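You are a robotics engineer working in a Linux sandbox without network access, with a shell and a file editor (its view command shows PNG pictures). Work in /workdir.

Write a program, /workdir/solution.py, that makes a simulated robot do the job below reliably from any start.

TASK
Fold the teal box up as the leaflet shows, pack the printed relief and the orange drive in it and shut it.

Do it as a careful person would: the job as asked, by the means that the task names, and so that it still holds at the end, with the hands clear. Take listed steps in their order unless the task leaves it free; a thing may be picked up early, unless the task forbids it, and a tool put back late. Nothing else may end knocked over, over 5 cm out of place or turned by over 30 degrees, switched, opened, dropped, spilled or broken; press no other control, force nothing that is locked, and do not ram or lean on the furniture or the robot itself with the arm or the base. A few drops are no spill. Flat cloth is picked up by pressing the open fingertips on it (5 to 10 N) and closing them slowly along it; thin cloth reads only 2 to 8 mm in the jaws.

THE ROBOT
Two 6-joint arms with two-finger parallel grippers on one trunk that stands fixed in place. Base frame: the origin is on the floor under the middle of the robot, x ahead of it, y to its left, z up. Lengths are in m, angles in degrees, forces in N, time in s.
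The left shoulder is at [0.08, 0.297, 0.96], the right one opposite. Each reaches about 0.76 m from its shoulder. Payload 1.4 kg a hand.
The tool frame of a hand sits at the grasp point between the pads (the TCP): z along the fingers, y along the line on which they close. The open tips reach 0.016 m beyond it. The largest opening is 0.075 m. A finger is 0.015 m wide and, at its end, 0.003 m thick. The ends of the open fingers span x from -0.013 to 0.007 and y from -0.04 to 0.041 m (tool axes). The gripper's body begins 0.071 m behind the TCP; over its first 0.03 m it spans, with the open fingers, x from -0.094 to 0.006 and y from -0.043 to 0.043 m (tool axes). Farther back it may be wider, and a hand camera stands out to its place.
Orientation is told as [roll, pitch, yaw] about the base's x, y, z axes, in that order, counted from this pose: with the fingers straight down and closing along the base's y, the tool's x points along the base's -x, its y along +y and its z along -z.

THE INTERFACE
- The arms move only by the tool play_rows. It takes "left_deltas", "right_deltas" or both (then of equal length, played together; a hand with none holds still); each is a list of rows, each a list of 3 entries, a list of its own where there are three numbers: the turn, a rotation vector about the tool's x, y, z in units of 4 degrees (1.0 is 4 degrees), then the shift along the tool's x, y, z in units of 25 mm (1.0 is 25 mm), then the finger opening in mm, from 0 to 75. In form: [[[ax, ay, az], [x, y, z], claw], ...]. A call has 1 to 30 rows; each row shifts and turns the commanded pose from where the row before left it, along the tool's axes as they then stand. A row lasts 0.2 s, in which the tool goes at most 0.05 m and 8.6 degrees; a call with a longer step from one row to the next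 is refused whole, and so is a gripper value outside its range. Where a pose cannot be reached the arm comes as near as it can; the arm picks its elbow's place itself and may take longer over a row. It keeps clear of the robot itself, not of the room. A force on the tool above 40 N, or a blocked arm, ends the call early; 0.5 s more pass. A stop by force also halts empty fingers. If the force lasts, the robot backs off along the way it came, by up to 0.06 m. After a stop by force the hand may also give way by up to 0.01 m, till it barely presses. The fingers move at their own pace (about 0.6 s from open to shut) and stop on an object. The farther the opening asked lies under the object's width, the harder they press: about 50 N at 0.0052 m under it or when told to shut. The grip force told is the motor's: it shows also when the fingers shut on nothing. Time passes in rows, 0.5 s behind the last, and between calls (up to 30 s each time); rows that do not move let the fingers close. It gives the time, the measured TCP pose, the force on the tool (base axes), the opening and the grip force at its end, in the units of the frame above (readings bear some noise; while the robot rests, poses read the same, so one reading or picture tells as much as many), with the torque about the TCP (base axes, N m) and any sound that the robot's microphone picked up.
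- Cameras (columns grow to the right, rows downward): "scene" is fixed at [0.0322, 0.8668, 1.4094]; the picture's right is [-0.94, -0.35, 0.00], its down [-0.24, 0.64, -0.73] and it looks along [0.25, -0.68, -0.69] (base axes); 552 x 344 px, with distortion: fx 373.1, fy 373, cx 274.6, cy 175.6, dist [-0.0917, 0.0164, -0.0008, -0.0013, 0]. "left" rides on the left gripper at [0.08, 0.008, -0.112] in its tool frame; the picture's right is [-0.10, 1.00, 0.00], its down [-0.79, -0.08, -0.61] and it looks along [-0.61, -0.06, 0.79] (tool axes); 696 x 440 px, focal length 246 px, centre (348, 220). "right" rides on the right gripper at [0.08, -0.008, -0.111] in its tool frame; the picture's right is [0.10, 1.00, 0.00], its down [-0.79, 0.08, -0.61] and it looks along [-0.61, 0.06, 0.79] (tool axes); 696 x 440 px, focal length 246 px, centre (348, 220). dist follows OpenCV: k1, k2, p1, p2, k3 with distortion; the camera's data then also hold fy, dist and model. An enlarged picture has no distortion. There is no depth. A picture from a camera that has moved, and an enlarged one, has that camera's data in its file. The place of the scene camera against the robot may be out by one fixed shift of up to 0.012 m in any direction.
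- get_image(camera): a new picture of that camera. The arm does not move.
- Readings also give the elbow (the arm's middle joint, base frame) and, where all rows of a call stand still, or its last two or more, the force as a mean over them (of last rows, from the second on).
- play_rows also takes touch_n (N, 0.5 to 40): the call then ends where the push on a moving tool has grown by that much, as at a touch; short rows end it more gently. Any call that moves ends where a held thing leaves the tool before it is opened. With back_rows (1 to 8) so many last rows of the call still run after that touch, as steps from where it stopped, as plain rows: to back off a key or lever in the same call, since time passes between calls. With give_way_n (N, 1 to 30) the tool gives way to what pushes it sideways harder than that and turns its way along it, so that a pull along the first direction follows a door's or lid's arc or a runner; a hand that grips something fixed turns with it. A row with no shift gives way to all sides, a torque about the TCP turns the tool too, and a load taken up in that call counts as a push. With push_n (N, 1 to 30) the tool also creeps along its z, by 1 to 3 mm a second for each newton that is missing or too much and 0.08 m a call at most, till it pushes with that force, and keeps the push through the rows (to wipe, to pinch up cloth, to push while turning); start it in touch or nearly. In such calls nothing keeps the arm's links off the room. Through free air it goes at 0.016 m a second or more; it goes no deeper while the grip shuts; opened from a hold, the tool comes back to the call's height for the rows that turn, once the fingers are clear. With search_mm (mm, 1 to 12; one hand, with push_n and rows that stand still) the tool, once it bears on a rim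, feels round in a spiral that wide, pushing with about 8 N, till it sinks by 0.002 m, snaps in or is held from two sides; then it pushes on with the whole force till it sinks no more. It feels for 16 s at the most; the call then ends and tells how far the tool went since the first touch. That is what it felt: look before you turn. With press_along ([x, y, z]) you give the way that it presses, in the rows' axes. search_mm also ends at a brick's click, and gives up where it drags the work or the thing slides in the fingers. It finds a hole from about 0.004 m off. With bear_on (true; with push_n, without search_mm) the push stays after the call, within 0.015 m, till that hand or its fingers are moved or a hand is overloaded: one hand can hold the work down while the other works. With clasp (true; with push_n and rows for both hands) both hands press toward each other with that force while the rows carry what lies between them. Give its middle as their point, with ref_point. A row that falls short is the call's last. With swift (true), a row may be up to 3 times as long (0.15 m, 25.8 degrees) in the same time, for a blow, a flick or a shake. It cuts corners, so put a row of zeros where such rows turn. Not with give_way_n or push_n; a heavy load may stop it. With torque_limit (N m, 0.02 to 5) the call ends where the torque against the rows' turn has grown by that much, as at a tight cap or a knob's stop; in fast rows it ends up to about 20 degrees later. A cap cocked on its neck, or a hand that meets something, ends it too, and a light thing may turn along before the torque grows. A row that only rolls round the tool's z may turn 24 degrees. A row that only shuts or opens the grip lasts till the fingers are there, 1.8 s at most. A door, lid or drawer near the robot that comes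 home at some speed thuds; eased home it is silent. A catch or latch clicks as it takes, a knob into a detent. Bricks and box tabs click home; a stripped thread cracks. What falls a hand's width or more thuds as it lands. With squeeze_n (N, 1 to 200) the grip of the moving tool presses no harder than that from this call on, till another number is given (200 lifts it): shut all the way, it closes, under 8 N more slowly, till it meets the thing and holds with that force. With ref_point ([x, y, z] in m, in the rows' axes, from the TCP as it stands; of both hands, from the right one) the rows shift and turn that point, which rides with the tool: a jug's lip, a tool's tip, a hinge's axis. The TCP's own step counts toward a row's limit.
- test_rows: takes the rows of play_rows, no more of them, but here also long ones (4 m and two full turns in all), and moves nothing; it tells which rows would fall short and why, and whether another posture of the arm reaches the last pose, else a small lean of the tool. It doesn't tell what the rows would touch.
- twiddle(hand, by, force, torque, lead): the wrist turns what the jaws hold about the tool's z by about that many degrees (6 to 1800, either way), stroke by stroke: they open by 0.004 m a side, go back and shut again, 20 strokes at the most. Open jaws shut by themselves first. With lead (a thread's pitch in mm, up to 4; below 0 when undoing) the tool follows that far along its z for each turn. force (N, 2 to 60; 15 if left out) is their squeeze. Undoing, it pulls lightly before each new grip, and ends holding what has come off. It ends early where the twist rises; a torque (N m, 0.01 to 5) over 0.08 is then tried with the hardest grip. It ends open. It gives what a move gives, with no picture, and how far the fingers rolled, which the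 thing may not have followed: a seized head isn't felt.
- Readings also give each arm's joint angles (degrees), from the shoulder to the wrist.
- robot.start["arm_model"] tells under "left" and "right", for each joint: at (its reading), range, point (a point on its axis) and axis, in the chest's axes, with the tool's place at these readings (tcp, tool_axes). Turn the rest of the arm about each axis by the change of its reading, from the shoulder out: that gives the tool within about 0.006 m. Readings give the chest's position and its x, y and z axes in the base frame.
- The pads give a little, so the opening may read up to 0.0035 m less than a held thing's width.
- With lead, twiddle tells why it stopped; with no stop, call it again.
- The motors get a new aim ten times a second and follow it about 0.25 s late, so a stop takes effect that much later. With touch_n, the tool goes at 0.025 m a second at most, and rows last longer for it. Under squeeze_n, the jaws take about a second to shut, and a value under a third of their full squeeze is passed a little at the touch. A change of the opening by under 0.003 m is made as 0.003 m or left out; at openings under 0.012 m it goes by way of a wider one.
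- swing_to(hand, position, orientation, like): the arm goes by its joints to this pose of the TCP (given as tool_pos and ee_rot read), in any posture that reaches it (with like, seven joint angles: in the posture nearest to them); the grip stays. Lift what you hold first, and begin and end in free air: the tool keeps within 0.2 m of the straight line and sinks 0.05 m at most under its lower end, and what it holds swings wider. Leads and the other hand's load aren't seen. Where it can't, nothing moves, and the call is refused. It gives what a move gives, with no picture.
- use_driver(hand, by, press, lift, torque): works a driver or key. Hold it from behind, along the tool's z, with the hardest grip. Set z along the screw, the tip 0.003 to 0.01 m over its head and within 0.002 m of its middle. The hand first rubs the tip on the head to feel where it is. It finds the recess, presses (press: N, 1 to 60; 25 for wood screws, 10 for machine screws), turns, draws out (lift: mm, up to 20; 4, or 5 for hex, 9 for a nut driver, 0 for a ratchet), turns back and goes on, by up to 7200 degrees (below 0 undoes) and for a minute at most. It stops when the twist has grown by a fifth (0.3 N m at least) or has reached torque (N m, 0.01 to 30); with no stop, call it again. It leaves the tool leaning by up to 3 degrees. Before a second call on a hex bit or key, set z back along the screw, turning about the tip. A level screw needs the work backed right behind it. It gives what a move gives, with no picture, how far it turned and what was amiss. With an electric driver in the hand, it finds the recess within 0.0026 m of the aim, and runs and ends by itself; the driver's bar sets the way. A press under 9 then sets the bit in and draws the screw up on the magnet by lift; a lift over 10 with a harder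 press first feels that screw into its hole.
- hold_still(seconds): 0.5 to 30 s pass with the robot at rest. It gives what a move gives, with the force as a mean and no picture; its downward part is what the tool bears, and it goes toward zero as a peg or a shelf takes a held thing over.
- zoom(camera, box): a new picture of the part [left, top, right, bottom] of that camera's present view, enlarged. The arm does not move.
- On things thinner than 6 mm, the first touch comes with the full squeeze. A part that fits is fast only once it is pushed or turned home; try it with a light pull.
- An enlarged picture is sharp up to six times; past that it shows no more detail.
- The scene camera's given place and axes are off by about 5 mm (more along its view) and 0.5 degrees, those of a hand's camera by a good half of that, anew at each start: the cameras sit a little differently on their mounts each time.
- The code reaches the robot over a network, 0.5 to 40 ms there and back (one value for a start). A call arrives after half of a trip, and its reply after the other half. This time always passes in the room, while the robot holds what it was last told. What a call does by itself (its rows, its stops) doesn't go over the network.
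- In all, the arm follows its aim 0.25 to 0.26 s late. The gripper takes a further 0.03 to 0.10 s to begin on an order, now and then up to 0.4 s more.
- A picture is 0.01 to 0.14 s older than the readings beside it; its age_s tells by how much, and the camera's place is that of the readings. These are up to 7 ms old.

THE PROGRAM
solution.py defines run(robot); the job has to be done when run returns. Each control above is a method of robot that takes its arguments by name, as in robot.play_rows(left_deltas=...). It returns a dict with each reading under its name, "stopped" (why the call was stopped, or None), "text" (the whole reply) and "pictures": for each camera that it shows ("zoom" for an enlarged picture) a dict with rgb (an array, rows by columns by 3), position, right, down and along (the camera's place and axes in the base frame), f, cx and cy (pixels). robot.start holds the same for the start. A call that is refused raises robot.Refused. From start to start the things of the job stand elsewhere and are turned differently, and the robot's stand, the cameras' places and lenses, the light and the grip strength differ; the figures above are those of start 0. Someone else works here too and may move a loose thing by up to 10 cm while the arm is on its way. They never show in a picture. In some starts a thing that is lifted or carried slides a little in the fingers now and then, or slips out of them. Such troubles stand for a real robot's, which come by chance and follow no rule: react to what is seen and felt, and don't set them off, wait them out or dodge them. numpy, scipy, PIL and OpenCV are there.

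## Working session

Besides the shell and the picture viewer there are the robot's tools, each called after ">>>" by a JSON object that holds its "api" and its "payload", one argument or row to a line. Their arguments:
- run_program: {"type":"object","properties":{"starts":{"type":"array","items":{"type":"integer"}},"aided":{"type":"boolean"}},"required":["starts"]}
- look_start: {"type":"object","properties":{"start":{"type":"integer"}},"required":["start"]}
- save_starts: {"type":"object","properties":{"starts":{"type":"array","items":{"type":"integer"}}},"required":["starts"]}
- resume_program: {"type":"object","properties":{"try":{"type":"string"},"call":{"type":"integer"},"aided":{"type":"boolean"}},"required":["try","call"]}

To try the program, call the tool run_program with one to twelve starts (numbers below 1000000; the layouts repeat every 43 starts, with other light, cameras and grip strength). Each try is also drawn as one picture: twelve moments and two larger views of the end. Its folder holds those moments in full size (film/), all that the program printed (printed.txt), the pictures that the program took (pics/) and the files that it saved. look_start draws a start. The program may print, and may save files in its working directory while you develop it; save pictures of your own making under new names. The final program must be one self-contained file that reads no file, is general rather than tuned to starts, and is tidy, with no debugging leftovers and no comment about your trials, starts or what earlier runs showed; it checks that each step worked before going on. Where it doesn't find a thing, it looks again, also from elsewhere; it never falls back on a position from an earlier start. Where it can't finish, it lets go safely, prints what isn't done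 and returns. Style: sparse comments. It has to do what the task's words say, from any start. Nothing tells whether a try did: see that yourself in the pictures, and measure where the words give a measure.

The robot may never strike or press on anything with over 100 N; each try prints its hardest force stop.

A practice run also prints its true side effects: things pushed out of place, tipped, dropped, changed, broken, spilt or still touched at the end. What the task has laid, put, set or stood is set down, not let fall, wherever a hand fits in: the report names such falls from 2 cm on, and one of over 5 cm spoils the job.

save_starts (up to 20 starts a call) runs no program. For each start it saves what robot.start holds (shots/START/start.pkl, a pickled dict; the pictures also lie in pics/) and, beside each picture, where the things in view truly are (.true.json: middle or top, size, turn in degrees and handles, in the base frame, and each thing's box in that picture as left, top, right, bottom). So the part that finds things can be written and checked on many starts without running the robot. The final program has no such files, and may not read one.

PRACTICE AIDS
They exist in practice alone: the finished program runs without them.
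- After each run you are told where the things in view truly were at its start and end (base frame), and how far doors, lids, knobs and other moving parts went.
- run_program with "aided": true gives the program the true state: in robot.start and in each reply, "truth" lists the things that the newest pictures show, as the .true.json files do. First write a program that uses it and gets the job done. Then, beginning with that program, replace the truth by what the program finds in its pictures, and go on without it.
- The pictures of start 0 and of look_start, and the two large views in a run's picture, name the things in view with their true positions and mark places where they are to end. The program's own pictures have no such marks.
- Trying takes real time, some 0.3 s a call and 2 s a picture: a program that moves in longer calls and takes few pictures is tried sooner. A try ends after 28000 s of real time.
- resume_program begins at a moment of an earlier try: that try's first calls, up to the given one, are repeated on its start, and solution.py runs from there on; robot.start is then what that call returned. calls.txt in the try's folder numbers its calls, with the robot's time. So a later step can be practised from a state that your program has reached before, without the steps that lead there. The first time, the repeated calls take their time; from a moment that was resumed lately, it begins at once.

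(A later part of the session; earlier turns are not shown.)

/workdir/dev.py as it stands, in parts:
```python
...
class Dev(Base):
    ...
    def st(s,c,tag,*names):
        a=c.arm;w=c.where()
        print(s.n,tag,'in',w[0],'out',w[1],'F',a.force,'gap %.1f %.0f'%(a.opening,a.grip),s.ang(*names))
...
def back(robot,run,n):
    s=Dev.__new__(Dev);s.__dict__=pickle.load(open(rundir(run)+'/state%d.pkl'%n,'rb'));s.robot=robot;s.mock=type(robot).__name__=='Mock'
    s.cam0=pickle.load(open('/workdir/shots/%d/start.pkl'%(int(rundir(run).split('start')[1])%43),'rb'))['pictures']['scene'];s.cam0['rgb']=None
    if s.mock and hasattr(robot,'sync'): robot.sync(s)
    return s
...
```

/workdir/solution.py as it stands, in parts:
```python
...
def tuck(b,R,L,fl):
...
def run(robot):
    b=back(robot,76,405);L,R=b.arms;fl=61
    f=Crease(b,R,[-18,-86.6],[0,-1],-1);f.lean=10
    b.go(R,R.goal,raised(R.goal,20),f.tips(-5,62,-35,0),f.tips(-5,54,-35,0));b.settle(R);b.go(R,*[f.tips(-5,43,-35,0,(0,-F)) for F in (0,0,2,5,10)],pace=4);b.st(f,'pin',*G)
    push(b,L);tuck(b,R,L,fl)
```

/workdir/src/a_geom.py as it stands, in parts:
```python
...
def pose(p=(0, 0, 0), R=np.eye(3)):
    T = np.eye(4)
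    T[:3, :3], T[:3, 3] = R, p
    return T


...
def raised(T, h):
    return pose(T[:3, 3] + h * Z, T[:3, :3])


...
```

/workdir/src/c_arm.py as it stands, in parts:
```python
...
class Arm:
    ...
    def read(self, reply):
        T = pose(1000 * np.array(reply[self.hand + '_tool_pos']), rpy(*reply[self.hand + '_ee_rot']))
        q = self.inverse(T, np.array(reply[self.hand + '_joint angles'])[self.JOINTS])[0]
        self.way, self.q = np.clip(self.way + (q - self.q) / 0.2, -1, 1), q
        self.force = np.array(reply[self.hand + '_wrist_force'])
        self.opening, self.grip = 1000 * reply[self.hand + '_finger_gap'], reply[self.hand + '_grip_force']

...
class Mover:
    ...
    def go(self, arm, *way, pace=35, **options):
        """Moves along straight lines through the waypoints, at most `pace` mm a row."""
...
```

```bash
cd /workdir && cat src/c_arm.py src/d_eyes.py
```

```text
from b_vision import *


class Stopped(Trouble):
    pass


def aim(T, gap=None, force=(0, 0, 0), off=0):
    """A waypoint for the fingertips' middle, with a force to exert `off` along the closing line."""
    force = np.asarray(force, float)
    return T, gap, np.r_[force, np.cross(off * T[:3, 1], force)]


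class Arm:
    """Kinematics of one soft arm. Forces are exerted by commanding the joints' spring deflection."""
    JOINTS = [0, 1, 3, 4, 5, 6]
    STIFF = np.radians([80e3, 80e3, 80e3, 10e3, 10e3, 10e3])
    SAG = np.array([0, 65, 80, 280, 350, 0]) * 1e-6
    PLAY = np.array([0.14, 0.02, 0.02, 0.04, 0.07, 0.08])
    LAG = np.array([0.13, 0.35, 0.3, 0.22, 0.2, 0.22])
    MASS = np.array([1.3, 0.9, 0.45, 0.35, 0.7])
    TIP = pose([0, 0, 16])

    def __init__(self, start, hand):
        model = start['arm_model'][hand]
        chest = pose(1000 * np.array(start['chest position']), np.array(start['chest axes']).T)
        self.hand, self.side = hand, 1 if hand == 'left' else -1
        self.zero, self.limits = np.array(model['at'])[self.JOINTS], np.array(model['range'], float)[self.JOINTS].T
        self.pivots = apply(chest, 1000 * np.array(model['point'])[self.JOINTS])
        self.axes = np.array([unit(chest[:3, :3] @ model['axis'][j]) for j in self.JOINTS])
        tool = Rotation.from_matrix(chest[:3, :3] @ np.array(model['tool_axes']).T).as_matrix()
        self.home = pose(apply(chest, 1000 * np.array(model['tcp'])), tool)
        self.error, self.base, self.fix = np.zeros(12), np.eye(4), np.eye(4)
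        self.q, self.way = self.zero.copy(), np.zeros(6)
        self.read(start)
        self.mount = inv(self.chain(self.q)[0]) @ Picture(start['pictures'][hand]).T
        self.gap = min(self.opening, 75)
        self.adopt()

    def chain(self, q):
        R, t, pivots, axes = np.eye(3), np.zeros(3), [], []
        for p, axis, angle in zip(self.pivots, self.axes, q - self.zero):
            pivots.append(R @ p + t)
            axes.append(R @ axis)
            turn = rot(axis, angle)
            t, R = t + R @ (p - turn @ p), R @ turn
        return pose(t, R) @ self.home, np.array(pivots), np.array(axes)

    def inverse(self, T, q):
        for _ in range(50):
            F, P, A = self.chain(q)
            miss = np.r_[T[:3, 3] - F[:3, 3], 3.5 * rotvec(T[:3, :3] @ F[:3, :3].T)]
            if norm(miss) < 0.01:
                break
            J = np.vstack([np.radians(np.cross(A, F[:3, 3] - P)).T, 3.5 * A.T])
            d = np.linalg.solve(J.T @ J + 0.003 * np.eye(6), J.T @ miss)
            last, q = q, np.clip(q + d * min(1, 23 / np.abs(d).max()), *self.limits)
            if np.abs(q - last).max() < 1e-3:
                break
        return q, norm(miss)

    def read(self, reply):
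        T = pose(1000 * np.array(reply[self.hand + '_tool_pos']), rpy(*reply[self.hand + '_ee_rot']))
        q = self.inverse(T, np.array(reply[self.hand + '_joint angles'])[self.JOINTS])[0]
        self.way, self.q = np.clip(self.way + (q - self.q) / 0.2, -1, 1), q
        self.force = np.array(reply[self.hand + '_wrist_force'])
        self.opening, self.grip = 1000 * reply[self.hand + '_finger_gap'], reply[self.hand + '_grip_force']

    def adopt(self):
        """Takes the measured posture as the commanded one."""
        self.sent, self.meant = self.q.copy(), self.q.copy()
        self.wrench, self.trim = np.zeros(6), np.zeros(6)
        self.goal = self.tip(self.meant)

    def weight(self, q):
        T, P, A = self.chain(q)
        centres = np.vstack([(P[1:5] + P[2:6]) / 2, P[5] + 40 * T[:3, 2]])
        moment = np.cumsum((centres * self.MASS[:, None])[::-1], 0)[::-1]
        lever = moment - np.cumsum(self.MASS[::-1])[::-1, None] * P[1:]
        return np.r_[0, (np.cross(lever, -9.81 * Z) * A[1:]).sum(1)]

    def bent(self):
        """The present posture with the links' give and the joints' play."""
        d = self.sent - self.q
        load = self.STIFF * np.sign(d) * np.maximum(np.abs(d) - self.LAG, 0)
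        return self.q + self.SAG * (self.weight(self.q) - load) - self.PLAY * self.way

    def tip(self, q=None):
        q = self.bent() if q is None else q + self.SAG * self.weight(q)
        return self.fix @ self.base @ self.chain(q + self.error[:6])[0] @ self.TIP

    def eye(self, q=None, error=None):
        q, error = self.bent() if q is None else q, self.error if error is None else error
        return self.base @ self.chain(q + error[:6])[0] @ self.mount @ shift(error[6:])

    def joints(self, T, near):
        q, miss = self.inverse(inv(self.fix @ self.base) @ T @ inv(self.TIP), near)
        return q - self.error[:6] - self.SAG * self.weight(q), miss

    def bearing(self, p):
        return atan2(*(p - self.pivots[0])[1::-1])

    def bias(self, q, wrench):
        F, P, A = self.chain(q)
        J = np.cross(A, (F @ self.TIP)[:3, 3] - P)
        bias = (J @ wrench[:3] + A @ wrench[3:]) * (1 / self.STIFF + self.SAG)
        return bias * min(1, 103 / (norm(np.radians(bias) @ J) + 1e-9))

    def posture(self, T, wrench=np.zeros(6)):
        """Joint angles for a pose, and their margin to the limits and the trunk (below zero if out of reach)."""
        turn = self.zero[0] + self.axes[0, 2] * (self.bearing(T[:3, 3]) - self.bearing(self.home[:3, 3]))
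        for roll in (0, -85, 85):
            q, miss = self.joints(T, np.array([turn, 55, 80, 35, 90, roll]))
            if miss < 0.1:
                sent = q + self.bias(q, wrench)
                wrist = min(self.chain(k)[1][3:, 0].min() for k in (q, sent))
                return q, min(*(sent - self.limits[0]), *(self.limits[1] - sent), q[2] - 28, wrist - 228)
        return q, -miss

    def margin(self, *points):
        return min(self.posture(*(p[::2] if isinstance(p, tuple) else (p,)))[1] for p in points)

    def command(self, T, gap, wrench):
        """Joint command for a waypoint, with a lead against the joints' friction."""
        q, miss = self.joints(T, self.meant)
        if miss > 12:
            raise Stopped('the %s hand cannot reach there' % self.hand)
        if np.abs(q - self.meant).max() > 1e-3:
            self.trim = (self.LAG + self.PLAY) * np.tanh((q - self.meant) / 0.15)
        self.meant, self.goal, self.gap, self.wrench = q, T, gap, wrench
        return np.r_[np.clip(q + self.trim + self.bias(q, wrench), *self.limits), gap]

    def step(self, q0, q1):
        return unshift(inv(self.chain(q0[:6])[0]) @ self.chain(q1[:6])[0])

    def miss(self):
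        return (self.tip() - self.goal)[:3, 3]


class Mover:
    """Plays waypoints on the robot and keeps the arms' state."""

    def __init__(self, robot):
        self.robot = robot
        self.left, self.right = self.arms = Arm(robot.start, 'left'), Arm(robot.start, 'right')

    def other(self, arm):
        return self.right if arm is self.left else self.left

    def call(self, name, **arguments):
        try:
            reply = getattr(self.robot, name)(**arguments)
        except self.robot.Refused as refusal:
            raise Stopped('a call was refused: %s' % refusal)
        if 'left_tool_pos' in reply:
            for arm in self.arms:
                arm.read(reply)
        return reply

    def hold(self, seconds):
        self.call('hold_still', seconds=seconds)

    def send(self, plans, **options):
        """Turns joint commands into rows that keep within the limits of a row."""
        rows, ends = {arm: [] for arm in plans}, {arm: [] for arm in plans}
        last = {arm: np.r_[arm.sent, plan[0][6]] for arm, plan in plans.items()}
        for commands in zip(*plans.values()):
            steps = [arm.step(last[arm], c) for arm, c in zip(plans, commands)]
            n = int(max(max(norm(s[:3]) / 46, norm(s[3:]) / 8) for s in steps)) + 1
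            for arm, c in zip(plans, commands):
                for q in np.linspace(last[arm], c, n + 1)[1:]:
                    s = arm.step(last[arm], q)
                    rows[arm].append([(s[3:] / 4).tolist(), (s[:3] / 25).tolist(), float(np.clip(q[6], 0, 75))])
                    ends[arm].append(q[:6])
                    last[arm] = q
        for i in range(0, len(rows[arm]), 30):
            for arm in plans:
                arm.sent = ends[arm][i:i + 30][-1]
            reply = self.call('play_rows', **{arm.hand + '_deltas': rows[arm][i:i + 30] for arm in plans}, **options)
            if reply.get('stopped') or 'out of reach' in reply.get('text', ''):
                for arm in plans:
                    arm.adopt()
                raise Stopped('a move was cut short: %s' % (reply.get('stopped') or 'out of reach'))

    def go(self, arm, *way, pace=35, **options):
        """Moves along straight lines through the waypoints, at most `pace` mm a row."""
        plan = []
        for point in way:
            T, gap, wrench = point if isinstance(point, tuple) else aim(point)
            T0, gap0, wrench0 = arm.goal, arm.gap, arm.wrench
            gap = gap0 if gap is None else gap
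            d = unshift(inv(T0) @ T)
            n = int(max(norm(d[:3]) / pace, norm(d[3:]) / 7, norm((wrench - wrench0)[:3]) / 5) - 1e-6) + 1
            for t in np.arange(1, n + 1) / n:
                plan.append(arm.command(mix(T0, T, t), gap0 + t * (gap - gap0), wrench0 + t * (wrench - wrench0)))
        self.send({arm: plan}, **options)

    def travel(self, arm, point, gap=None):
        """Goes to a pose by the joints, never lower than the lower end."""
        T, gap = point[:2] if isinstance(point, tuple) else (point, gap)
        q0, q1 = arm.meant, arm.posture(T)[0]
        fine = [arm.tip(q) for q in np.linspace(q0, q1, int(np.abs(q1 - q0).max() / 1.5) + 2)]
        floor, way = min(fine[0][2, 3], T[2, 3]), [fine[0]]
        for P, after in zip(fine[1:], fine[2:]):
            d = unshift(inv(way[-1]) @ after)
            if norm(d[:3]) > 38 or norm(d[3:]) > 6.9:
                way.append(raised(P, max(floor - P[2, 3], 0)))
        self.go(arm, *[aim(P, gap) for P in way[1:] + [T]], pace=44)
        self.resync(arm)

    def resync(self, arm):
        """In free air: mends the record of the command where a stop has changed it."""
        if np.abs(arm.q + arm.LAG * arm.way - arm.sent).max() > 1.3:
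            goal, gap = arm.goal, arm.gap
            arm.adopt()
            arm.sent = arm.q + arm.LAG * arm.way
            self.go(arm, aim(goal, gap))

    def settle(self, arm, within=1.5):
        """In free air: trims the command until the tips are where they should be."""
        self.resync(arm)
        for _ in range(2):
            if norm(arm.miss()) > within:
                arm.trim = np.clip(arm.trim + 0.8 * (arm.meant - arm.q + arm.PLAY * arm.way), -1.1, 1.1)
                self.send({arm: [np.r_[np.clip(arm.meant + arm.trim, *arm.limits), arm.gap]]})
from c_arm import *


class Watcher(Mover):
    """Keeps the box's place and hinge angles up to date from the hand cameras."""

    def __init__(self, robot):
        super().__init__(robot)
        self.box, self.angles = None, {}

    def picture(self, camera):
        return Picture(self.call('get_image', camera=camera)['pictures'][camera])

    def look(self, arm, *scans, span=15):
        """Each scan is (hinge, low, high) or a list of options for hinges that may have moved far."""
        scans = [[{s[0]: a} for a in np.arange(s[1], s[2] + 1, 3)] if isinstance(s, tuple) else s for s in scans]
        for wider in (0, 25):
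            pic = self.picture(arm.hand)
            eye = arm.eye()
            fit = CARD.track(pic, inv(self.box) @ eye, self.angles, scans, span + wider)
            if fit['count'] >= 35 and fit['share'] >= 0.55:
                break
        else:
            raise Trouble('the box is not where it was expected')
        seen = eye @ inv(fit['T'])
        self.box = planar(*flat(seen))
        arm.fix = self.box @ inv(seen)
        arm.goal = arm.tip(arm.meant)
        self.angles = {k: max(a, 0) for k, a in fit['angles'].items()}
        return fit

    def facing(self, arm, p, lean=0, turn=0, roll=0):
        """A pose with the fingers down at p, leaning away from the arm's foot."""
        return pose(p, rot(Z, arm.bearing(p)) @ rpy(roll, -lean, 0) @ rot(Z, turn))

    def park(self, arm):
        self.travel(arm, self.facing(arm, np.array([290, 430 * arm.side, TABLE + 190])), 75)

    def sight(self, arm, yaws, pic=None):
        """Finds the flat blank anywhere in this hand's picture."""
        pic = pic or self.picture(arm.hand)
        fits = [CARD.refine(pic, inv(B) @ arm.eye(), {}, {}, (16, 12, 9, 6, 4, 3, 2, 2), (40, 40, 30, 5, 5, 8))
                for B in CARD.search(pic, arm.eye(), yaws)]
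        return max((f for f in fits if f['count'] > 70 and f['share'] > 0.7), key=lambda f: f['count'], default=None)

    def find_box(self):
        arm = self.left
        yaws, spots = np.arange(-180, 180, 4), [(420, 220), (330, 30), (340, 360), (340, 190)]
        fit = self.sight(arm, yaws, Picture(self.robot.start['pictures'][arm.hand]))
        while not fit:
            if not spots:
                raise Trouble('the flat box is not to be seen')
            self.travel(arm, pose([*spots.pop(), TABLE + 260], rpy(0, -8, 0)), 75)
            fit = self.sight(arm, yaws)
        self.box = planar(*flat(arm.eye() @ inv(fit['T'])))
        return [(arm.bent(), fit)]

    def calibrate(self, arm, views):
        """Finds the arm's joint and camera errors from views of the flat blank."""
        spots = apply(self.box, [[0, v, 0] for v in range(-60, 200, 20)])
        spot = spots[norm(spots[:, :2] - [380, 170 * arm.side], axis=1).argmin()]
        foot, known = arm.pivots[0] * [1, 1, 0], self.box
        out = unit(spot * [1, 1, 0] - foot)
        for back, height, lean, turn, roll in ((50, 150, 8, 0, 0), (120, 160, 5, 55, 0), (80, 105, 20, 20, -25),
                                               (80, 105, 20, -20, 25), (120, 125, 12, -55, 0)):
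            for r in np.arange(min((spot - foot) @ out - back, 370 / max(out[0], 0.8)), 150, -10):
                T = self.facing(arm, foot + r * out + (TABLE + height) * Z, lean, turn, roll)
                if arm.margin(T) > 6:
                    self.travel(arm, T, 75)
                    fit = self.sight(arm, flat(self.box)[2] + np.arange(-12, 13, 3))
                    if fit:
                        views.append((arm.bent(), fit))
                        known = self.adjust(arm, views, known)
                    break
        if len(views) < 3:
            raise Trouble('the %s hand cannot see the box' % arm.hand)
        if arm is self.left:
            self.box = planar(*flat(known))
        arm.base = self.box @ inv(known)
        arm.goal = arm.tip(arm.meant)

    def adjust(self, arm, views, box):
        """Fits the arm's errors and the box's place, as this arm would read it, to the views."""
        spread = np.array([1, 1, 1, 2.5, 2.5, 2.5, 2, 2, 3, 0.25, 0.25, 0.25, 99, 99, 3, 0.4, 0.4, 99])
        level = planar(*flat(box))
        roots = [np.linalg.cholesky(fit['H'] + 1e-6 * np.eye(6)).T / np.sqrt(fit['count']) / 0.2 for _, fit in views]

        def residuals(x):
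            into = inv(level @ shift(x[12:]))
            misfit = [root @ unshift(into @ arm.eye(q, x[:12]) @ inv(fit['T'])) for root, (q, fit) in zip(roots, views)]
            return np.r_[np.ravel(misfit), x / spread]

        x = least_squares(residuals, np.r_[arm.error, np.zeros(6)], loss='soft_l1', f_scale=3).x
        arm.error = x[:12]
        arm.goal = arm.tip(arm.meant)
        return level @ shift(x[12:])

    def angle(self, *names):
        return sum(self.angles.get(name, 0) for name in names)


class Crease:
    """Hand poses in the plane across a crease: s runs outward from it, z up from the table."""

    def __init__(self, job, arm, at, way, flip=None):
        self.job, self.arm, self.origin, self.way = job, arm, np.r_[at, 0.0], np.r_[way, 0.0]
        self.flip, self.lean = flip, 0

    def tips(self, s, z, roll, gap, force=(0, 0), outer=False, shut=None):
        """Puts the inner (or outer) fingertip at s, z; a positive roll lifts the outer one."""
        across = self.way * cos(roll) + Z * sin(roll)
        R = frame(self.way * sin(roll) - Z * cos(roll), self.flip * np.cross(Z, self.way)) @ rot(Y, -self.lean)
        half = -gap / 2 if outer else gap / 2
        T = self.job.box @ pose(self.origin + s * self.way + z * Z + half * across, R)
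        push = self.job.box[:3, :3] @ (force[0] * self.way + force[1] * Z)
        return aim(T, gap if shut is None else shut, push, -half * np.sign(R[:, 1] @ across))

    def where(self):
        """Measured (s, z) of the inner and the outer fingertip."""
        T = inv(self.job.box) @ self.arm.tip()
        half = T[:3, 1] * np.sign(T[:3, 1] @ self.way) * self.arm.opening / 2
        return (T[:3, 3] - self.origin + [-half, half]) @ np.c_[self.way, Z]
```

```bash
cd /workdir && cat src/e_fold.py dev.py st/front66.py mock2.py chk.sh see.py mont.py
```

```text
from d_eyes import *


def ray(a):
    return np.array([cos(a), sin(a)])


class Folder(Watcher):
    """The hand moves that bend the card."""

    def note(self, *words):
        pass

    def lift(self, arm, height, gap=None):
        self.go(arm, aim(arm.goal, gap), raised(arm.goal, max(TABLE + height - arm.goal[2, 3], 1)))

    def drag(self, arm, goal, press=11):
        """Slides the box with the open fingertips. It turns only while it slides, hence the loops."""
        move, turn = goal @ inv(self.box), wrap(flat(goal)[2] - flat(self.box)[2])
        spots = (0, 40, -30, 108, 180, 230) if not self.angles else (0, 25, -15)
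        options = [self.facing(arm, apply(self.box, [0, v, 3]), lean, -turn / 2 * (lean == 0))
                   for lean in (0, 12, 24, 36, 48) for v in spots]
        T = next((T for T in options if arm.margin(aim(T, 0, -press * Z), aim(move @ T, 0, -press * Z), raised(T, 80)) > 8), None)
        if T is None:
            raise Trouble('the box is out of reach')
        G = move @ T
        self.travel(arm, raised(T, 80), 75)
        self.go(arm, raised(T, 8))
        self.settle(arm, 3)
        self.go(arm, T, aim(T, 75, -press * Z), pace=4)
        before, length = arm.tip(), norm((G - T)[:3, 3])
        loops = max(np.ceil((5 * abs(turn) - length - 12) / 75), 0)
        t = np.linspace(0, 1, int((length + 75 * loops) / 9) + 3)
        path = [pose([0, 12 * sin(360 * loops * k), 0]) @ pose([12 * (cos(360 * loops * k) - 1), 0, 0]) @ mix(T, G, k) for k in t]
        pulls = [0.35 * press * unit((B - A)[:3, 3] + 1e-6) - press * Z for A, B in zip(path, path[1:])]
        self.go(arm, *[aim(P, 75, f) for P, f in zip(path[:1] + path[1:], pulls[:1] + pulls)], aim(G, 75, -press * Z))
        self.box = planar(*flat(arm.tip() @ inv(before) @ self.box))
        self.go(arm, G, raised(G, 110))
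        self.look(arm, span=25)

    def place(self, arm, goal, within=6):
        for _ in range(4):
            off = flat(goal) - flat(self.box)
            if abs(off[0]) < within and abs(off[1]) < 2.5 * within and abs(wrap(off[2])) < within / 2:
                return
            self.drag(arm, goal)

    def pin(self, arm, u, v, press, lean=35, roll=0, z=3):
        """Holds the card down with the shut fingertips."""
        options = [self.facing(arm, apply(self.box, [u, v, z]), lean + k, 0, -roll * arm.side) for k in (0, -5, 5, -10, 10, -15, 15, -20)]
        T = next((T for T in options if arm.margin(aim(T, 0, -press * Z), raised(T, 90)) > 4), options[0])
        self.travel(arm, raised(T, 90), 0)
        self.go(arm, raised(T, 10))
        self.settle(arm, 3)
        self.go(arm, T, aim(T, 0, -press * Z), pace=4)

    def land(self, c, d, roll, height):
        self.go(c.arm, c.tips(-d, height, roll, 75))
        self.settle(c.arm)
        self.go(c.arm, c.tips(-d, 7, roll, 75), pace=9)

    def pinch(self, c, length, angle, end, seconds, press=22, top=28):
        """Bends a flap further: one tip bears on the box, the other pad catches the edge, the hand rolls."""
        arm, fresh, origin = c.arm, angle < 7, c.origin
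        d, start = min(69 - length * cos(angle), 44), -3.2 if fresh else -1
        gap = d + length * cos(angle) + 1.5 * sin(angle)

        def bear(roll, gap, shut=None, force=press):
            return c.tips(-d, 3, roll, gap, (0, -force), shut=shut)

        self.land(c, d, start, length * sin(angle) + 12)
        self.go(arm, bear(start, 75, force=0), bear(start, 75, force=5), bear(start, 75),
                *[bear(start, gap, gap - (12 if fresh else 8))] * 4, pace=2, squeeze_n=14 if fresh else 5)
        self.note(c, 'sq')
        c.origin = origin + (c.where()[0] + [d, -3]) @ [c.way, Z]
        lever = d if fresh else d + np.clip(arm.opening - gap, -6, 6)
        height = 0 if fresh else length * sin(angle) - 1.5 - 1.5 * cos(angle) + arm.opening * sin(1)
        way = []
        for roll in (-2.8, -2.4, -2, -1.6, -1.2, -0.6, 0, 2, 7, 14, 21, top) if fresh else (*np.linspace(2, top, 9), top):
            rise = min(lever * sin(max(roll, 0)) + height + 1.5 * cos(roll), 0.9 * length)
            gap = lever * cos(roll) + np.sqrt(length ** 2 - rise ** 2) + 1.5 * sin(angle) - 1 - 2.5 * roll / top
            way.append(bear(roll, min(gap, arm.opening), gap - (9 if fresh else 0)))
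        self.go(arm, *way, squeeze_n=14)
        self.note(c, 'roll')
        if rise > 0.82 * length:
            last = (lever * sin(end) + 1.5) / sin(end - top) - 2
            self.go(arm, *[bear(top, g) for g in np.linspace(gap, min(last, gap), 7)], squeeze_n=20)
            self.note(c, 'over')
            self.hold(seconds)
        elif not fresh:
            self.hold(3)
        gap = arm.opening
        self.go(arm, bear(top, min(gap + 10, 75), min(gap + 20, 75), 12), bear(top, min(gap + 20, 75), min(gap + 35, 75), 10),
                bear(top - 4, 65, 70, 8), bear(top / 2, 75, 75, 6), c.tips(-d, 4, 7, 75, (0, -2)), c.tips(-d, 12, 0, 75))
        c.origin = origin

    def overfold(self, c, length, angle, end, seconds, press=18):
        """Closes the jaws over a standing flap, to lay it in past the upright."""
        edge = length * cos(angle) + 1.5
        d = min(68 - edge, 56)

        def bear(roll, gap, force=press):
            return c.tips(-d, 3, roll, gap, (0, -force))

        self.land(c, d, 0, length + 10)
        self.go(c.arm, bear(0, 75, 0), bear(0, 75), pace=2, squeeze_n=30)
        path = []
        for a in np.linspace(93, end, int((end - 93) / 7) + 2):
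            s, z = 0.72 * length * ray(a) + 1.5 * ray(a - 90) + [d, -1.5]
            roll = min(a - 88, 28, atan2(z, s))
            path.append((roll, (d * sin(a) + 1.5 + 1.5 * cos(a)) / sin(a - roll)))
        self.go(c.arm, *[bear(0, gap) for gap in np.arange(d + edge, d + 3, -5)], *[bear(*k) for k in path])
        self.note(c, 'overfold')
        self.hold(seconds)
        self.go(c.arm, *[bear(roll, gap + 6, 10) for roll, gap in path[:2:-2]], bear(8, 70, 8), c.tips(-d, 8, 0, 75))

    def raise_flap(self, c, name, length, wanted, end, seconds):
        self.angles.setdefault(name, 0)
        self.lift(c.arm, 70)
        self.travel(c.arm, c.tips(-45, 75, 0, 75))
        self.look(c.arm, (name, 0, 110))
        for _ in range(9):
            angle = self.angles[name]
            if angle >= wanted:
                return
            if angle < 48:
                self.pinch(c, length, angle, min(end, 135), seconds)
            else:
                self.overfold(c, length, angle, end, seconds)
            self.go(c.arm, raised(c.arm.goal, 45), c.tips(-45, 75, 0, 75))
            self.look(c.arm, (name, 0, 110))
            if angle >= 48 and self.angles[name] > wanted - 8:
                return
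        raise Trouble('the %s does not stand up' % name[:-1])

    def push_ear(self, arm, su, sv, angle, end, seconds, r=36):
        """Sweeps an ear inward with the shut fingers."""
        side, v = self.angle('side+' if su > 0 else 'side-'), sv * Y
        up, inward = su * cos(side) * X + sin(side) * Z, cos(side) * Z - su * sin(side) * X
        hinge = np.array([81.5 * su, 83.2 * sv, 1.5]) + 14 * up

        def at(a, lean, back=0):
            p = apply(self.box, hinge + r * (cos(a) * v + sin(a) * inward) + (6 + back) * (sin(a) * v - cos(a) * inward))
            return self.facing(arm, p, lean, -np.clip(wrap(sv * 90 + flat(self.box)[2] - arm.bearing(p)), -104, 104))

        lean = next((k for k in (0, 8, 16, 24, 32) if arm.margin(*[at(a, k) for a in (angle, 90, end)]) > 5), 40)
        start = at(angle, lean, 16 + 34 * cos(angle) * max(su * (inv(self.box) @ at(0, lean))[0, 0], 0))
        self.travel(arm, raised(start, 60), 0)
        self.go(arm, start)
        self.settle(arm, 2.5)
        self.go(arm, *[at(a, lean) for a in np.linspace(angle, end, int((end - angle) / 10) + 2)])
        self.note(None, 'ear %d' % lean)
        self.hold(seconds)
        self.go(arm, *[at(a, lean) for a in np.linspace(end, 60, 6)], raised(at(60, lean), 85))

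    def fold_ears(self, arm, sv):
        helper = self.other(arm)
        self.park(arm)
        self.pin(helper, 0, -105 * sv, 12)
        for su, k in ((1, '+'), (-1, '-')):
            name = ('back ear' if sv > 0 else 'front ear') + k
            for _ in range(3):
                if self.angle(name) < 65:
                    self.push_ear(arm, su, sv, self.angle(name), 145, 2)
                    self.look(arm, (name, 0, 120))
            if self.angle(name) < 55:
                raise Trouble('an ear does not stay in')
        self.lift(helper, 100)
import sys,glob,pickle,json,time
sys.path.insert(0,'/workdir/src')
import importlib,os
top=importlib.import_module(sorted(os.path.basename(f)[:-3] for f in glob.glob('/workdir/src/?_*.py'))[-1])
globals().update({k:v for k,v in vars(top).items() if not k.startswith('__')})
np.set_printoptions(linewidth=200,suppress=True,precision=1)
NM={'front wall':'front','wall top':'top','inner wall':'inner','back wall':'back','lid':'lid','lid flap':'flap','left side':'side-','right side':'side+','left front ear':'front ear-','right front ear':'front ear+','left back ear':'back ear-','right back ear':'back ear+','left lid wing':'wing-','right lid wing':'wing+'}
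SH={k:(''.join(w[0] for w in k.rstrip('+-').split())+k[-1] if k[-1] in'+-' else k[:3]) for k in NM.values()}
Base=globals().get('Job',Folder)
class Dev(Base):
    n=0
    def __init__(s,robot):
        s.truth={};s.tr={};s.take(robot.start);s.mock=type(robot).__name__=='Mock';s.clock=0;super().__init__(robot)
    def take(s,r):
        for t in r.get('truth',[]):
            k=t['name'].replace('teal box ','');s.truth[k]=t
            if k in NM: s.tr[NM[k]]=t['now']
    def call(s,name,**k):
        r=super().call(name,**k);s.take(r);s.n+=1;s.clock=r.get('clock',s.clock)
        if r.get('stopped') or 'out of reach' in r.get('text',''): print(s.n,'STOP',(r.get('stopped') or r['text'][r['text'].find('out of reach')-11:])[:200])
        for ln in r.get('text','').split('\n'):
            if any(w in ln.lower() for w in('sound','click','hear','thud','microphone')): print(s.n,'SOUND',ln[:200],[k for k in r if not k.startswith(('left','right','chest'))])
        if not s.mock: pickle.dump({k:v for k,v in s.__dict__.items() if k!='robot'},open('state%d.pkl'%s.n,'wb'))
        return r
    def trueB(s): t=s.truth['teal box'];return np.array([t['centre'][0]*1000,t['centre'][1]*1000,t['yaw']])
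    def ang(s,*names): return ' '.join('%s=%.0f'%(SH[k],s.tr[k]) for k in (names or s.tr) if k in s.tr and abs(s.tr[k])>.5)
    def look(s,arm,*scans,**k):
        if s.mock: s.n+=1;return s.robot.look(s,arm,scans)
        f=super().look(arm,*scans,**k)
        names=[x for sc in scans for x in([sc[0]] if isinstance(sc,tuple) else sc[0])]
        names+=[k for k in s.tr if k not in names and abs(s.tr[k]-s.angle(k))>5]
        print(s.n,'look',arm.hand[0],f['count'],'%.2f'%f['share'],flat(s.box),flat(s.box)-s.trueB() if s.truth else '',' '.join('%s=%.0f/%.0f'%(SH[k],s.angle(k),s.tr.get(k,-1)) for k in names))
        pickle.dump({k:v for k,v in s.__dict__.items() if k!='robot'},open('state%d.pkl'%s.n,'wb'))
        return f
    def st(s,c,tag,*names):
        a=c.arm;w=c.where()
        print(s.n,tag,'in',w[0],'out',w[1],'F',a.force,'gap %.1f %.0f'%(a.opening,a.grip),s.ang(*names))
    def note(s,c,tag,*names):
        if c: s.st(c,tag,*getattr(s,'show',()))
        else: print(s.n,tag,s.ang())
    def sight(s,arm,yaws,pic=None):
        if s.mock and pic is None: return dict(T=inv(s.box)@arm.eye(),H=np.eye(6)*1000,count=200,share=1)
        f=super().sight(arm,yaws,pic);print(s.n,'sight',f and (f['count'],round(f['share'],2)));return f
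    def shot(s,w=60,p=None):
        c=s.robot.start['pictures'].get('scene') if not hasattr(s,'cam0') else s.cam0
        pic=Picture(dict(c,rgb=np.zeros((8,8,3),'u1')));x,y=pic.project(pic.T,s.box[:3,3] if p is None else p)
        x=np.clip(x,w,552-w);y=np.clip(y,w*.62,344-w*.62)
        return s.call('zoom',camera='scene',box=[int(x-w),int(y-w*.62),int(x+w),int(y+w*.62)])
def rundir(run): return glob.glob('/workdir/runs/%03d_*'%run)[0]
def back(robot,run,n):
    s=Dev.__new__(Dev);s.__dict__=pickle.load(open(rundir(run)+'/state%d.pkl'%n,'rb'));s.robot=robot;s.mock=type(robot).__name__=='Mock'
    s.cam0=pickle.load(open('/workdir/shots/%d/start.pkl'%(int(rundir(run).split('start')[1])%43),'rb'))['pictures']['scene'];s.cam0['rgb']=None
    if s.mock and hasattr(robot,'sync'): robot.sync(s)
    return s
def getpic(f):
    p=json.load(open(f+'.json'));p['rgb']=cv2.imread(f+'.png')[:,:,::-1].copy();return p
def balls(a):
    T=a.goal;g=a.gap/2;B=[]
    for sy in (1,-1):
        for h,r,xs in ((4,5,(0,)),(14,7,(-1,-11)),(28,8,(-2,-14,-26)),(44,11,(-5,-22,-40)),(62,14,(-8,-32,-56,-78))): B+=[(x,sy*(g+r*.6),-h,r) for x in xs]
    B+=[(x,y,-100,20) for x in (-12,-44,-76) for y in (-30,0,30)]+[(-44,0,z,36) for z in (-135,-170,-205)]+[(80,0,-128,22),(45,0,-140,12),(10,0,-150,12)]
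    B=np.array(B,float);F,P,A=a.chain(a.meant)
    arm=[np.r_[P[3],50],np.r_[P[4],45]]+[np.r_[P[3]+(P[2]-P[3])*t,42] for t in (.25,.5,.75,1)]
    return np.vstack([np.c_[apply(T,B[:,:3]),B[:,3]],arm])
def apart(s):
    A,C=balls(s.left),balls(s.right);return (norm(A[:,None,:3]-C[:,:3],axis=2)-A[:,None,3]-C[:,3]).min()
import sys; sys.path.insert(0,'/workdir')
from dev import *
F3=('front','top','inner');F5=F3+('front ear-','front ear+','side-','side+')
def grid(f,t,i): return [dict(front=a,top=g,inner=h) for a in f for g in t for h in i]
d=ray
def chain(al,g1,g2,r,off=0): return [0,1.5]+42.9*d(al)+6.8*d(al+g1)+r*d(al+g1+g2)+off*d(al+g1+g2-90)
def poke(b,c,L=90,top=30,S=7,roll=-12,g=25):
    a=c.arm;z=2.5*sin(-roll);Q=lambda s,z,F=(0,0):c.tips(s,z,roll,g,F,outer=True)
    b.go(a,Q(L+9,9));b.settle(a)
    b.go(a,Q(L+7,z),Q(L+6,z,(-1,-4)),Q(L,z,(-4,-4)),Q(L,z,(-S-3,-4)),Q(L,z,(-S-3,-4)),pace=3);b.st(c,'edge',*F3)
    b.go(a,*[Q((L-t/10)*cos(t),z+L*sin(t),(-S*cos(t)-2*sin(t),2*cos(t)-S*sin(t))) for t in (2,5,10,15,20,25,top)],pace=9);b.st(c,'arc',*F3)
    b.go(a,Q(60,52,(-4,0)),Q(40,55,(-2,0)),Q(20,52,(-2,0)),pace=8);b.st(c,'in',*F3)
    b.go(a,Q(0,42,(-3,0)),pace=8);b.st(c,'in',*F5)
    b.hold(3)
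    b.go(a,Q(40,45),c.tips(70,50,-20,40,outer=True),c.tips(100,75,-30,40,outer=True),c.tips(110,100,-30,40,outer=True))
def over(b,c):
    a=c.arm;I=c.tips
    b.go(a,I(62,70,-35,52));b.settle(a)
    b.go(a,I(20,72,-35,52),I(-15,72,-35,52,(-2,0)),pace=10);b.st(c,'a',*F5)
    b.go(a,I(-32,62,-35,52,(-3,-2)),pace=6);b.st(c,'b',*F5)
    b.go(a,I(-42,46,-35,52,(-3,-5)),pace=6);b.st(c,'c',*F5)
    s0=c.where()[0][0]
    B=b.box.copy(),a.fix.copy(),a.goal.copy();b.look(a,grid(range(76,104,4),range(40,100,12),(10,)));b.box,a.fix,a.goal=B
    if b.tr['front']<70: return
    s0=c.where()[0][0]+0.75*(b.tr['front']-90)
    for want in (9,0,9,0,9,1):
        F=2 if want>4 else -5;off=0
        for i in range(5):
            s,z=c.where()[0];e=s0+want-s
            if i and e*(1 if want>4 else -1)<1.5: break
            if i: off+=e
            b.go(a,I(s0+want+off,z-2,-35,54,(F,-6)),pace=5)
        b.st(c,'w%d %d'%(want,i),*F5)
    s,z=c.where()[0];r=-s-6
    T=np.array([2,12])
    for part in ((195,205),(215,230),(240,250),(260,270)):
        way=[]
        for psi in part:
            A=chain(89,85,psi-174,r,1.5);v=T-A
            way.append(I(*T,min(atan2(v[1],v[0]),0),norm(v),(-2,-np.interp(psi,[195,240],[8,6])),outer=True))
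        b.go(a,*way,pace=5,squeeze_n=35);b.st(c,psi,*F5)
    b.go(a,*[I(2,12,0,9.8,(-1.5,-4),outer=True,shut=4)]*4);b.st(c,'clamp',*F5)
    b.go(a,*[I(2,12,0,9.8,(-1.5,-20),outer=True,shut=4)]*2);b.st(c,'down',*F5);b.shot()
    b.go(a,I(-8,12,0,9.8),*[I(-18,12,0,30)]*3,I(-18,80,0,30),I(30,100,-20,30));print(b.ang())
def rise(b,c):
    a=c.arm;al,g1,g2=[b.angle(k) for k in F3];I=lambda p,F=(0,0):c.tips(*p,-45,0,F)
    e=chain(al,g1,g2,40.3);r0=e[0]-min(e[1]-3,22);t0=atan2(e[1],e[0])*.5
    b.go(a,I((e[0]+25,40)),I((e[0]+15,4)));b.settle(a)
    b.go(a,I((r0,4)),pace=7);b.st(c,'under',*F3)
    for part in ((10,20,30,40),(50,60,70),(80,92)):
        b.go(a,*[I([0,1.5]+np.interp(t,[10,45,90],[r0,60,40])*d(t),2*d(t+90)) for t in part],pace=8);b.st(c,'rise',*F3)
    b.hold(3)
    b.go(a,I((30,35)),I((60,40)),I((85,60)),c.tips(85,95,-35,52));b.look(a,grid(range(20,70,4),range(0,70,7),(0,)))
def run(robot):
    b=back(robot,65,208);L,R=b.arms
    c=Crease(b,R,[0,-86.6],[0,-1],-1)
    if b.mock: b.tr['front']=95
    rise(b,c)
    if b.angle('front')>35: over(b,c)
from dev import *
import runpy
cur=[]
class Mock:
    class Refused(Exception): pass
    def __init__(s,st):
        s.start=pickle.load(open(f'/workdir/shots/{st}/start.pkl','rb'));T={}
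        for c in ('scene','left','right'):
            for t in json.load(open(f'/workdir/shots/{st}/pics/000_{c}.true.json'))['things']: T[t['name']]=t
        s.start['truth']=list(T.values());s.A={h:Arm(s.start,h) for h in('left','right')};s.q={h:s.A[h].q for h in s.A};s.g={h:75 for h in s.A};s.t=0;s.pics=0
    def sync(s,b):
        for a in b.arms: s.q[a.hand]=a.sent.copy();s.g[a.hand]=a.gap
    def reply(s):
        r=dict(stopped=None,text='',clock=s.t,pictures={})
        for h,a in s.A.items():
            q=s.q[h]
            if cur and getattr(cur[0],h).wrench.any(): q=getattr(cur[0],h).meant
            T=a.chain(q)[0]
            r.update({h+'_tool_pos':T[:3,3]/1000,h+'_ee_rot':Rotation.from_matrix(T[:3,:3]@np.diag([-1,1,-1])).as_euler('xyz',degrees=True),h+'_joint angles':np.insert(q,2,0),h+'_wrist_force':[0,0,0],h+'_torque':[0,0,0],h+'_finger_gap':s.g[h]/1000,h+'_grip_force':0})
        return r
    def play_rows(s,**k):
        for h,a in s.A.items():
            T=a.chain(s.q[h])[0]
            for w,d,g in k.get(h+'_deltas',[]):
                if norm(w)*4>8.6 or norm(d)>2: raise s.Refused('step')
                T=T@shift(np.r_[np.array(d)*25,np.array(w)*4]);s.g[h]=g;s.q[h]=a.inverse(T,s.q[h])[0];s.t+=.2
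        s.t+=.5;return s.reply()
    def hold_still(s,seconds): s.t+=seconds;return s.reply()
    def get_image(s,camera): s.pics+=1;return dict(pictures={camera:s.start['pictures'][camera]})
    def zoom(s,camera,box): return dict(pictures={'zoom':s.start['pictures'][camera]})
    def look(s,b,arm,scans):
        s.pics+=1
        for sc in scans:
            if isinstance(sc,tuple): b.angles[sc[0]]=min(max(b.angle(sc[0])*1.5+12,sc[1]),sc[2],88)
            else: b.angles.update({k:np.percentile([o[k] for o in sc],55) for k in sc[0]})
        return dict(count=100,share=1,sd={k:1 for k in NM.values()})
if __name__=='__main__':
    m=Mock(int(sys.argv[1]));lo={};cm=Arm.command;cl=Dev.call
    def call(s,*a,**k): cur[:]=[s];return cl(s,*a,**k)
    def command(a,T,gap,W):
        c=cm(a,T,gap,W)
        if cur:
            s=cur[0];fn=next((f.name for f in __import__('traceback').extract_stack()[::-1] if f.name not in('command','go','travel','resync','<listcomp>')),'')
            def put(k,v): lo[fn+k]=min(lo.get(fn+k,(999,)),(int(v),s.n,a.hand[0],*np.int32(T[:3,3]).tolist()))
            d=apart(s);w=a.chain(c[:6])[1][3:,0].min();mg=min(*(c[:6]-a.limits[0]),*(a.limits[1]-c[:6]));miss=a.joints(T,a.meant)[1]
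            if d<25: put(' apart',d)
            if w<229: put(' wrist',w)
            if mg<.5: put(' limit j%d'%np.minimum(c[:6]-a.limits[0],a.limits[1]-c[:6]).argmin(),-miss)
            elif miss>1: put(' miss',-miss)
        return c
    Arm.command=command;Dev.call=call;t0=time.time()
    try: runpy.run_path(sys.argv[2] if len(sys.argv)>2 else 'solution.py')['run'](m)
    finally: print('time %.0f pics %d cpu %.0f'%(m.t,m.pics,time.time()-t0),lo)
python3 mock2.py ${1:-13} $2 2>&1| grep -E "Error|Refused|^time|Trouble|Stopped|line [0-9]+, in|not done" | tail -8
"""python3 see.py RUN CALL [CALL..]: overlay of the tracker on the picture taken in that call (negative: from the end)"""
from dev import *
import mock2,mont
def pics(run):
    d=rundir(run);C=[int(l.split()[0]) for l in open(d+'/calls.txt') if l.split()[-1] in('get_image','zoom')]
    F=sorted(glob.glob(d+'/pics/*.png'),key=lambda f:int(f.split('/')[-1].split('_')[0]));return dict([(c,f[:-4]) for c,f in zip(C[::-1],F[::-1])][::-1])
def draw(pic,T,ang):
    im=cv2.resize(pic.rgb[:,:,::-1],None,fx=2,fy=2,interpolation=cv2.INTER_CUBIC);i,px,n=CARD.contour(pic,T,CARD.frames(ang));f,ok,cl=CARD.edges(pic,px,n,2)
    for p,o,q,c in zip(px,ok,f,cl): cv2.circle(im,tuple(np.int32(p*2+1)),2,(0,255,255) if o and norm(p-q)<1 else (0,0,255) if c else (255,0,0),-1)
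    return im
def load(run,c):
    P=pics(run);c=list(P)[c] if c<0 else c;f=P[c];b=back(mock2.Mock(13),run,c);a=b.left if f.endswith('left') else b.right
    return b,a,Picture(getpic(f))
if __name__=='__main__':
    ims=[]
    for c in sys.argv[2:]:
        b,a,pic=load(int(sys.argv[1]),int(c));T=inv(b.box)@a.eye();r=CARD.track(pic,T,b.angles)
        print(r['count'],r['share'],unshift(r['T']@inv(T)),{k:(int(v),int(b.tr.get(k,-1))) for k,v in r['angles'].items()})
        ims+=[draw(pic,r['T'],r['angles']),cv2.resize(cv2.merge([np.uint8(255*pic.teal),np.uint8(255*pic.teal),np.uint8(255-255*pic.clear)]),None,fx=2,fy=2)]
    mont.mont(ims,'v/m.png',2,800)
import sys,cv2,numpy as np,glob
def mont(files,out,cols=2,w=None):
    ims=[cv2.imread(f) if isinstance(f,str) else f for f in files]
    W=w or max(i.shape[1] for i in ims)
    ims=[cv2.resize(i,(W,int(i.shape[0]*W/i.shape[1])),interpolation=cv2.INTER_AREA if W<i.shape[1] else cv2.INTER_CUBIC) for i in ims]
    H=max(i.shape[0] for i in ims)
    o=[]
    for f,i in zip(files,ims):
        i=np.pad(i,((0,H-i.shape[0]),(0,0),(0,0)))
        if isinstance(f,str): cv2.putText(i,f.split('/')[-1][:-4],(4,16),0,0.5,(0,255,255),1)
        o.append(i)
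    while len(o)%cols:o.append(o[0]*0)
    cv2.imwrite(out,np.vstack([np.hstack(o[j:j+cols]) for j in range(0,len(o),cols)]))
if __name__=='__main__':
    mont(sys.argv[3:],'/workdir/v/m.png',int(sys.argv[1]),int(sys.argv[2]) or None)
```

```bash
cd /workdir && tail -8 runs/079*/calls.txt; tail -22 runs/079*/printed.txt; ls runs/079*/ | head -30
```

```text
410 701.7 s play_rows
411 705.1 s play_rows
412 707.4 s play_rows
413 710.0 s play_rows
414 711.9 s play_rows
415 713.1 s play_rows
416 713.1 s get_image
417 713.3 s get_image
409 pin in [-8.2 47.2] out [-8.2 47.2] F [-1.4 -1.1 12.9] gap 0.0 6 bac=23 lid=-1 fla=60 w+=98 w-=88 be+=90 be-=96
410 under in [188.3  14.6] out [188.3  14.6] F [ 3.2  2.9 -0.1] gap 0.0 0 bac=15 lid=-1 fla=63 w+=98 w-=88 be+=90 be-=96
411 (54, 9) in [ 93.5 150.2] out [ 93.5 150.2] F [-0.5  1.6  0.7] gap 0.0 0 bac=51 lid=11 fla=60 w+=98 w-=88 be+=90 be-=96
412 (90, 14) in [-24.9 173.3] out [-24.9 173.3] F [2.1 1.9 0.5] gap 0.0 0 bac=91 lid=12 fla=60 w+=98 w-=88 be+=90 be-=96
413 (91, 63) in [-115.8  106.9] out [-115.8  106.9] F [0.9 2.1 1.7] gap 0.0 0 bac=91 lid=63 fla=60 w+=98 w-=88 be+=90 be-=96
414 left in [-115.8  106.9] out [-115.8  106.9] F [1.  0.9 0.7] gap 0.0 0 bac=91 lid=63 fla=60 w+=98 w-=88 be+=90 be-=96
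Traceback (most recent call last):
  File "solution.py", line 51, in run
    push(b,L);tuck(b,R,L,fl)
              ~~~~^^^^^^^^^^
  File "solution.py", line 31, in tuck
    b.go(R,T,pose(10*out)@raised(T,8),pose(50*out)@raised(T,30),pose(60*out)@raised(T,90));b.st(c,'left',*G);b.go(R,on(62,16,-18,65));b.look(R,('lid',50,75),span=20)
                                                                                                                                      ~~~~~~^^^^^^^^^^^^^^^^^^^^^^^^^
  File "/workdir/dev.py", line 29, in look
    f=super().look(arm,*scans,**k)
  File "/workdir/src/d_eyes.py", line 24, in look
    raise Trouble('the box is not where it was expected')
a_geom.Trouble: the box is not where it was expected
calls.txt
film
film.png
pics
printed.txt
solution.py
state406.pkl
state407.pkl
state408.pkl
state409.pkl
state410.pkl
state411.pkl
state412.pkl
state413.pkl
state414.pkl
state415.pkl
state416.pkl
state417.pkl
```

```bash
cd /workdir && sed -i "s/if fit\['count'\] >= 35 and fit\['share'\] >= 0.55:/if fit['count'] >= 35 and fit['share'] >= (0.45 if fit['count'] > 90 else 0.55):/" src/d_eyes.py && python3 - <<'E'
s=open('solution.py').read()
s=s.replace("""    b.go(R,T,pose(10*out)@raised(T,8),pose(50*out)@raised(T,30),pose(60*out)@raised(T,90));b.st(c,'left',*G);b.go(R,on(62,16,-18,65));b.look""","    b.look")
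i=s.index("def run(robot)")
s=s[:i]+"""def run(robot):
    b=back(robot,79,415);L,R=b.arms;fl=61
    tuck(b,R,L,fl)
"""
open('solution.py','w').write(s)
E
sh chk.sh
```

```text
time 29 pics 2 cpu 0 {}
```

>>> {"api": "resume_program", "payload": {
  "try": "079_start13",
  "call": 415,
  "aided": true
}}

```text
start 13: the program ran to its end; ended at 747 s after 24 calls; force stops 0; side effects: scan box lid is still touched; picture: runs/080_start13/film.png
truly, at the start (base frame, m): teal box middle [0.419, 0.055, 0.741], turned -10.0 degrees; printed relief middle [0.403, -0.168, 0.752], turned 171.0 degrees; teal box inside top [0.419, 0.056, 0.743], turned -10.0 degrees; orange drive middle [0.538, -0.239, 0.749], turned 114.0 degrees; teal box left side middle [0.317, 0.073, 0.741], turned to 0.0 degrees (shut 90.0, open 0.0); teal box left back ear middle [0.337, 0.179, 0.741], turned to 0.0 degrees (shut 90.0, open 0.0); teal box left front ear middle [0.298, -0.035, 0.741], turned to -0.0 degrees (shut 90.0, open 0.0); teal box back wall middle [0.438, 0.161, 0.741], turned to -0.0 degrees (shut 90.0, open 0.0); teal box front wall middle [0.399, -0.052, 0.741], turned to -0.0 degrees (shut 90.0, open 0.0); teal box wall top middle [0.395, -0.076, 0.741], turned to 0.0 degrees (shut 90.0, open 0.0); teal box inner wall middle [0.39, -0.1, 0.741], turned to 0.0 degrees (shut 90.0, open 0.0); teal box right side middle [0.52, 0.036, 0.741], turned to 0.0 degrees (shut 90.0, open 0.0); teal box left lid wing middle [0.365, 0.282, 0.741], turned to 0.0 degrees (shut 90.0, open 0.0); teal box right back ear middle [0.539, 0.142, 0.741], turned to 0.0 degrees (shut 90.0, open 0.0); teal box lid middle [0.457, 0.262, 0.741], turned to 0.0 degrees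 (shut 90.0, open 0.0); teal box right front ear middle [0.5, -0.072, 0.741], turned to -0.0 degrees (shut 90.0, open 0.0)
truly, at the end (base frame, m): teal box middle [0.385, 0.156, 0.741], turned -2.0 degrees; printed relief middle [0.403, -0.168, 0.752], turned 171.0 degrees; teal box inside top [0.385, 0.158, 0.743], turned -2.0 degrees; orange drive middle [0.538, -0.239, 0.749], turned 114.0 degrees; teal box lid flap middle [0.382, 0.064, 0.788], turned to 24.5 degrees (shut 90.0, open 0.0); teal box wall top middle [0.382, 0.072, 0.785], turned to 85.4 degrees (shut 90.0, open 0.0); teal box inner wall middle [0.382, 0.076, 0.764], turned to 93.6 degrees (shut 90.0, open 0.0); teal box front wall middle [0.382, 0.069, 0.763], turned to 89.3 degrees (shut 90.0, open 0.0); teal box left front ear middle [0.327, 0.074, 0.764], turned to 89.5 degrees (shut 90.0, open 0.0); teal box back wall middle [0.387, 0.243, 0.763], turned to 89.8 degrees (shut 90.0, open 0.0); teal box right front ear middle [0.437, 0.071, 0.764], turned to 89.5 degrees (shut 90.0, open 0.0); teal box left back ear middle [0.33, 0.239, 0.763], turned to 95.4 degrees (shut 90.0, open 0.0); teal box lid middle [0.385, 0.161, 0.789], turned to 86.9 degrees (shut 90.0, open 0.0); teal box right back ear middle [0.445, 0.238, 0.763], turned to 89.6 degrees (shut 90.0, open 0.0); teal box left lid wing middle [0.307, 0.16, 0.773], turned to 87.6 degrees (shut 90.0, open 0.0); teal box left side middle [0.303, 0.159, 0.763], turned to 88.9 degrees (shut 90.0, open 0.0)
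truly, parts that move: teal box left side turns from 90 (shut) to 0 (open) degrees: 0 at the start, 0 to 88.9 on the way, 88.9 at the end; teal box left back ear turns from 90 (shut) to 0 (open) degrees: 0 at the start, 0 to 95.7 on the way, 95.4 at the end; teal box left front ear turns from 90 (shut) to 0 (open) degrees: -0 at the start, -0 to 90 on the way, 89.5 at the end; teal box back wall turns from 90 (shut) to 0 (open) degrees: -0 at the start, -0 to 90.6 on the way, 89.8 at the end; teal box front wall turns from 90 (shut) to 0 (open) degrees: -0 at the start, -0 to 90.4 on the way, 89.3 at the end; teal box wall top turns from 90 (shut) to 0 (open) degrees: 0 at the start, 0 to 85.5 on the way, 85.4 at the end; teal box inner wall turns from 90 (shut) to 0 (open) degrees: 0 at the start, 0 to 93.6 on the way, 93.6 at the end; teal box right side turns from 90 (shut) to 0 (open) degrees: 0 at the start, 0 to 88.9 on the way, 88.9 at the end
416 look r 165 0.54 [383.3 148.7  -1.9] [-1.7 -1.3  0.1] lid=61/63
417 take in [-47.2 102.4] out [14.3 81.3] F [0.3 0.7 1.6] gap 65.0 1 bac=91 lid=67 fla=60 w+=98 w-=88 be+=90 be-=96
421 stop in [12.1  1.7] out [12.1  1.7] F [-0.5  0.1 16.4] gap 0.0 0 bac=91 lid=67 fla=60 w+=98 w-=88 be+=90 be-=96
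423 look r 144 0.56 [383.8 147.6  -1.2] [-1.2 -0.4 -0.2] lid=66/68
425 over in [-44.7  96.5] out [-3.8 93.9] F [2.7 1.4 0.5] gap 41.0 0 bac=90 lid=70 fla=63 w+=98 w-=88 be+=90 be-=96
426 bent in [-46.8  91.8] out [-21.6  76.5] F [ 0.5 -1.8  1. ] gap 29.5 1 bac=90 lid=73 fla=92 w+=98 w-=88 be+=90 be-=95
427 more -6.3 in [-45.3  90.8] out [-20.1  75.4] F [-1.3 -2.8  1.1] gap 29.5 1 bac=90 lid=73 fla=88 w+=98 w-=88 be+=90 be-=95
428 more -4.8 in [-44.6  91.3] out [-19.4  75.9] F [-0.3 -1.2  0.5] gap 29.5 0 bac=90 lid=73 fla=88 w+=98 w-=88 be+=90 be-=95
429 more -4.1 in [-42.6  92.7] out [-17.3  77.5] F [-0.5 -1.2  0.5] gap 29.5 1 bac=90 lid=73 fla=80 w+=98 w-=88 be+=90 be-=95
430 in in [-35.   79.9] out [-14.   58.8] F [-2.3 -8.   8.5] gap 29.8 2 bac=91 lid=77 fla=79 w+=98 w-=88 be+=90 be-=95
432 open in [-37.8  68.4] out [ 2.6 48.9] F [-0.3 -0.1  1. ] gap 44.8 0 bac=91 lid=82 fla=61 w+=98 w-=88 be+=90 be-=95
433 press in [-41.4  54.5] out [13.5 52.8] F [-0.1 -0.7 14.3] gap 54.9 1 bac=89 lid=89 fla=7 w+=98 w-=88 be+=90 be-=95
435 rel in [-37.5  57.8] out [17.2 57.2] F [ 0.4 -1.5  0.9] gap 54.7 0 bac=90 lid=87 fla=24 w+=98 w-=88 be+=90 be-=95
bac=90 lid=87 fla=24 w+=98 w-=88 be+=90 be-=95
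```

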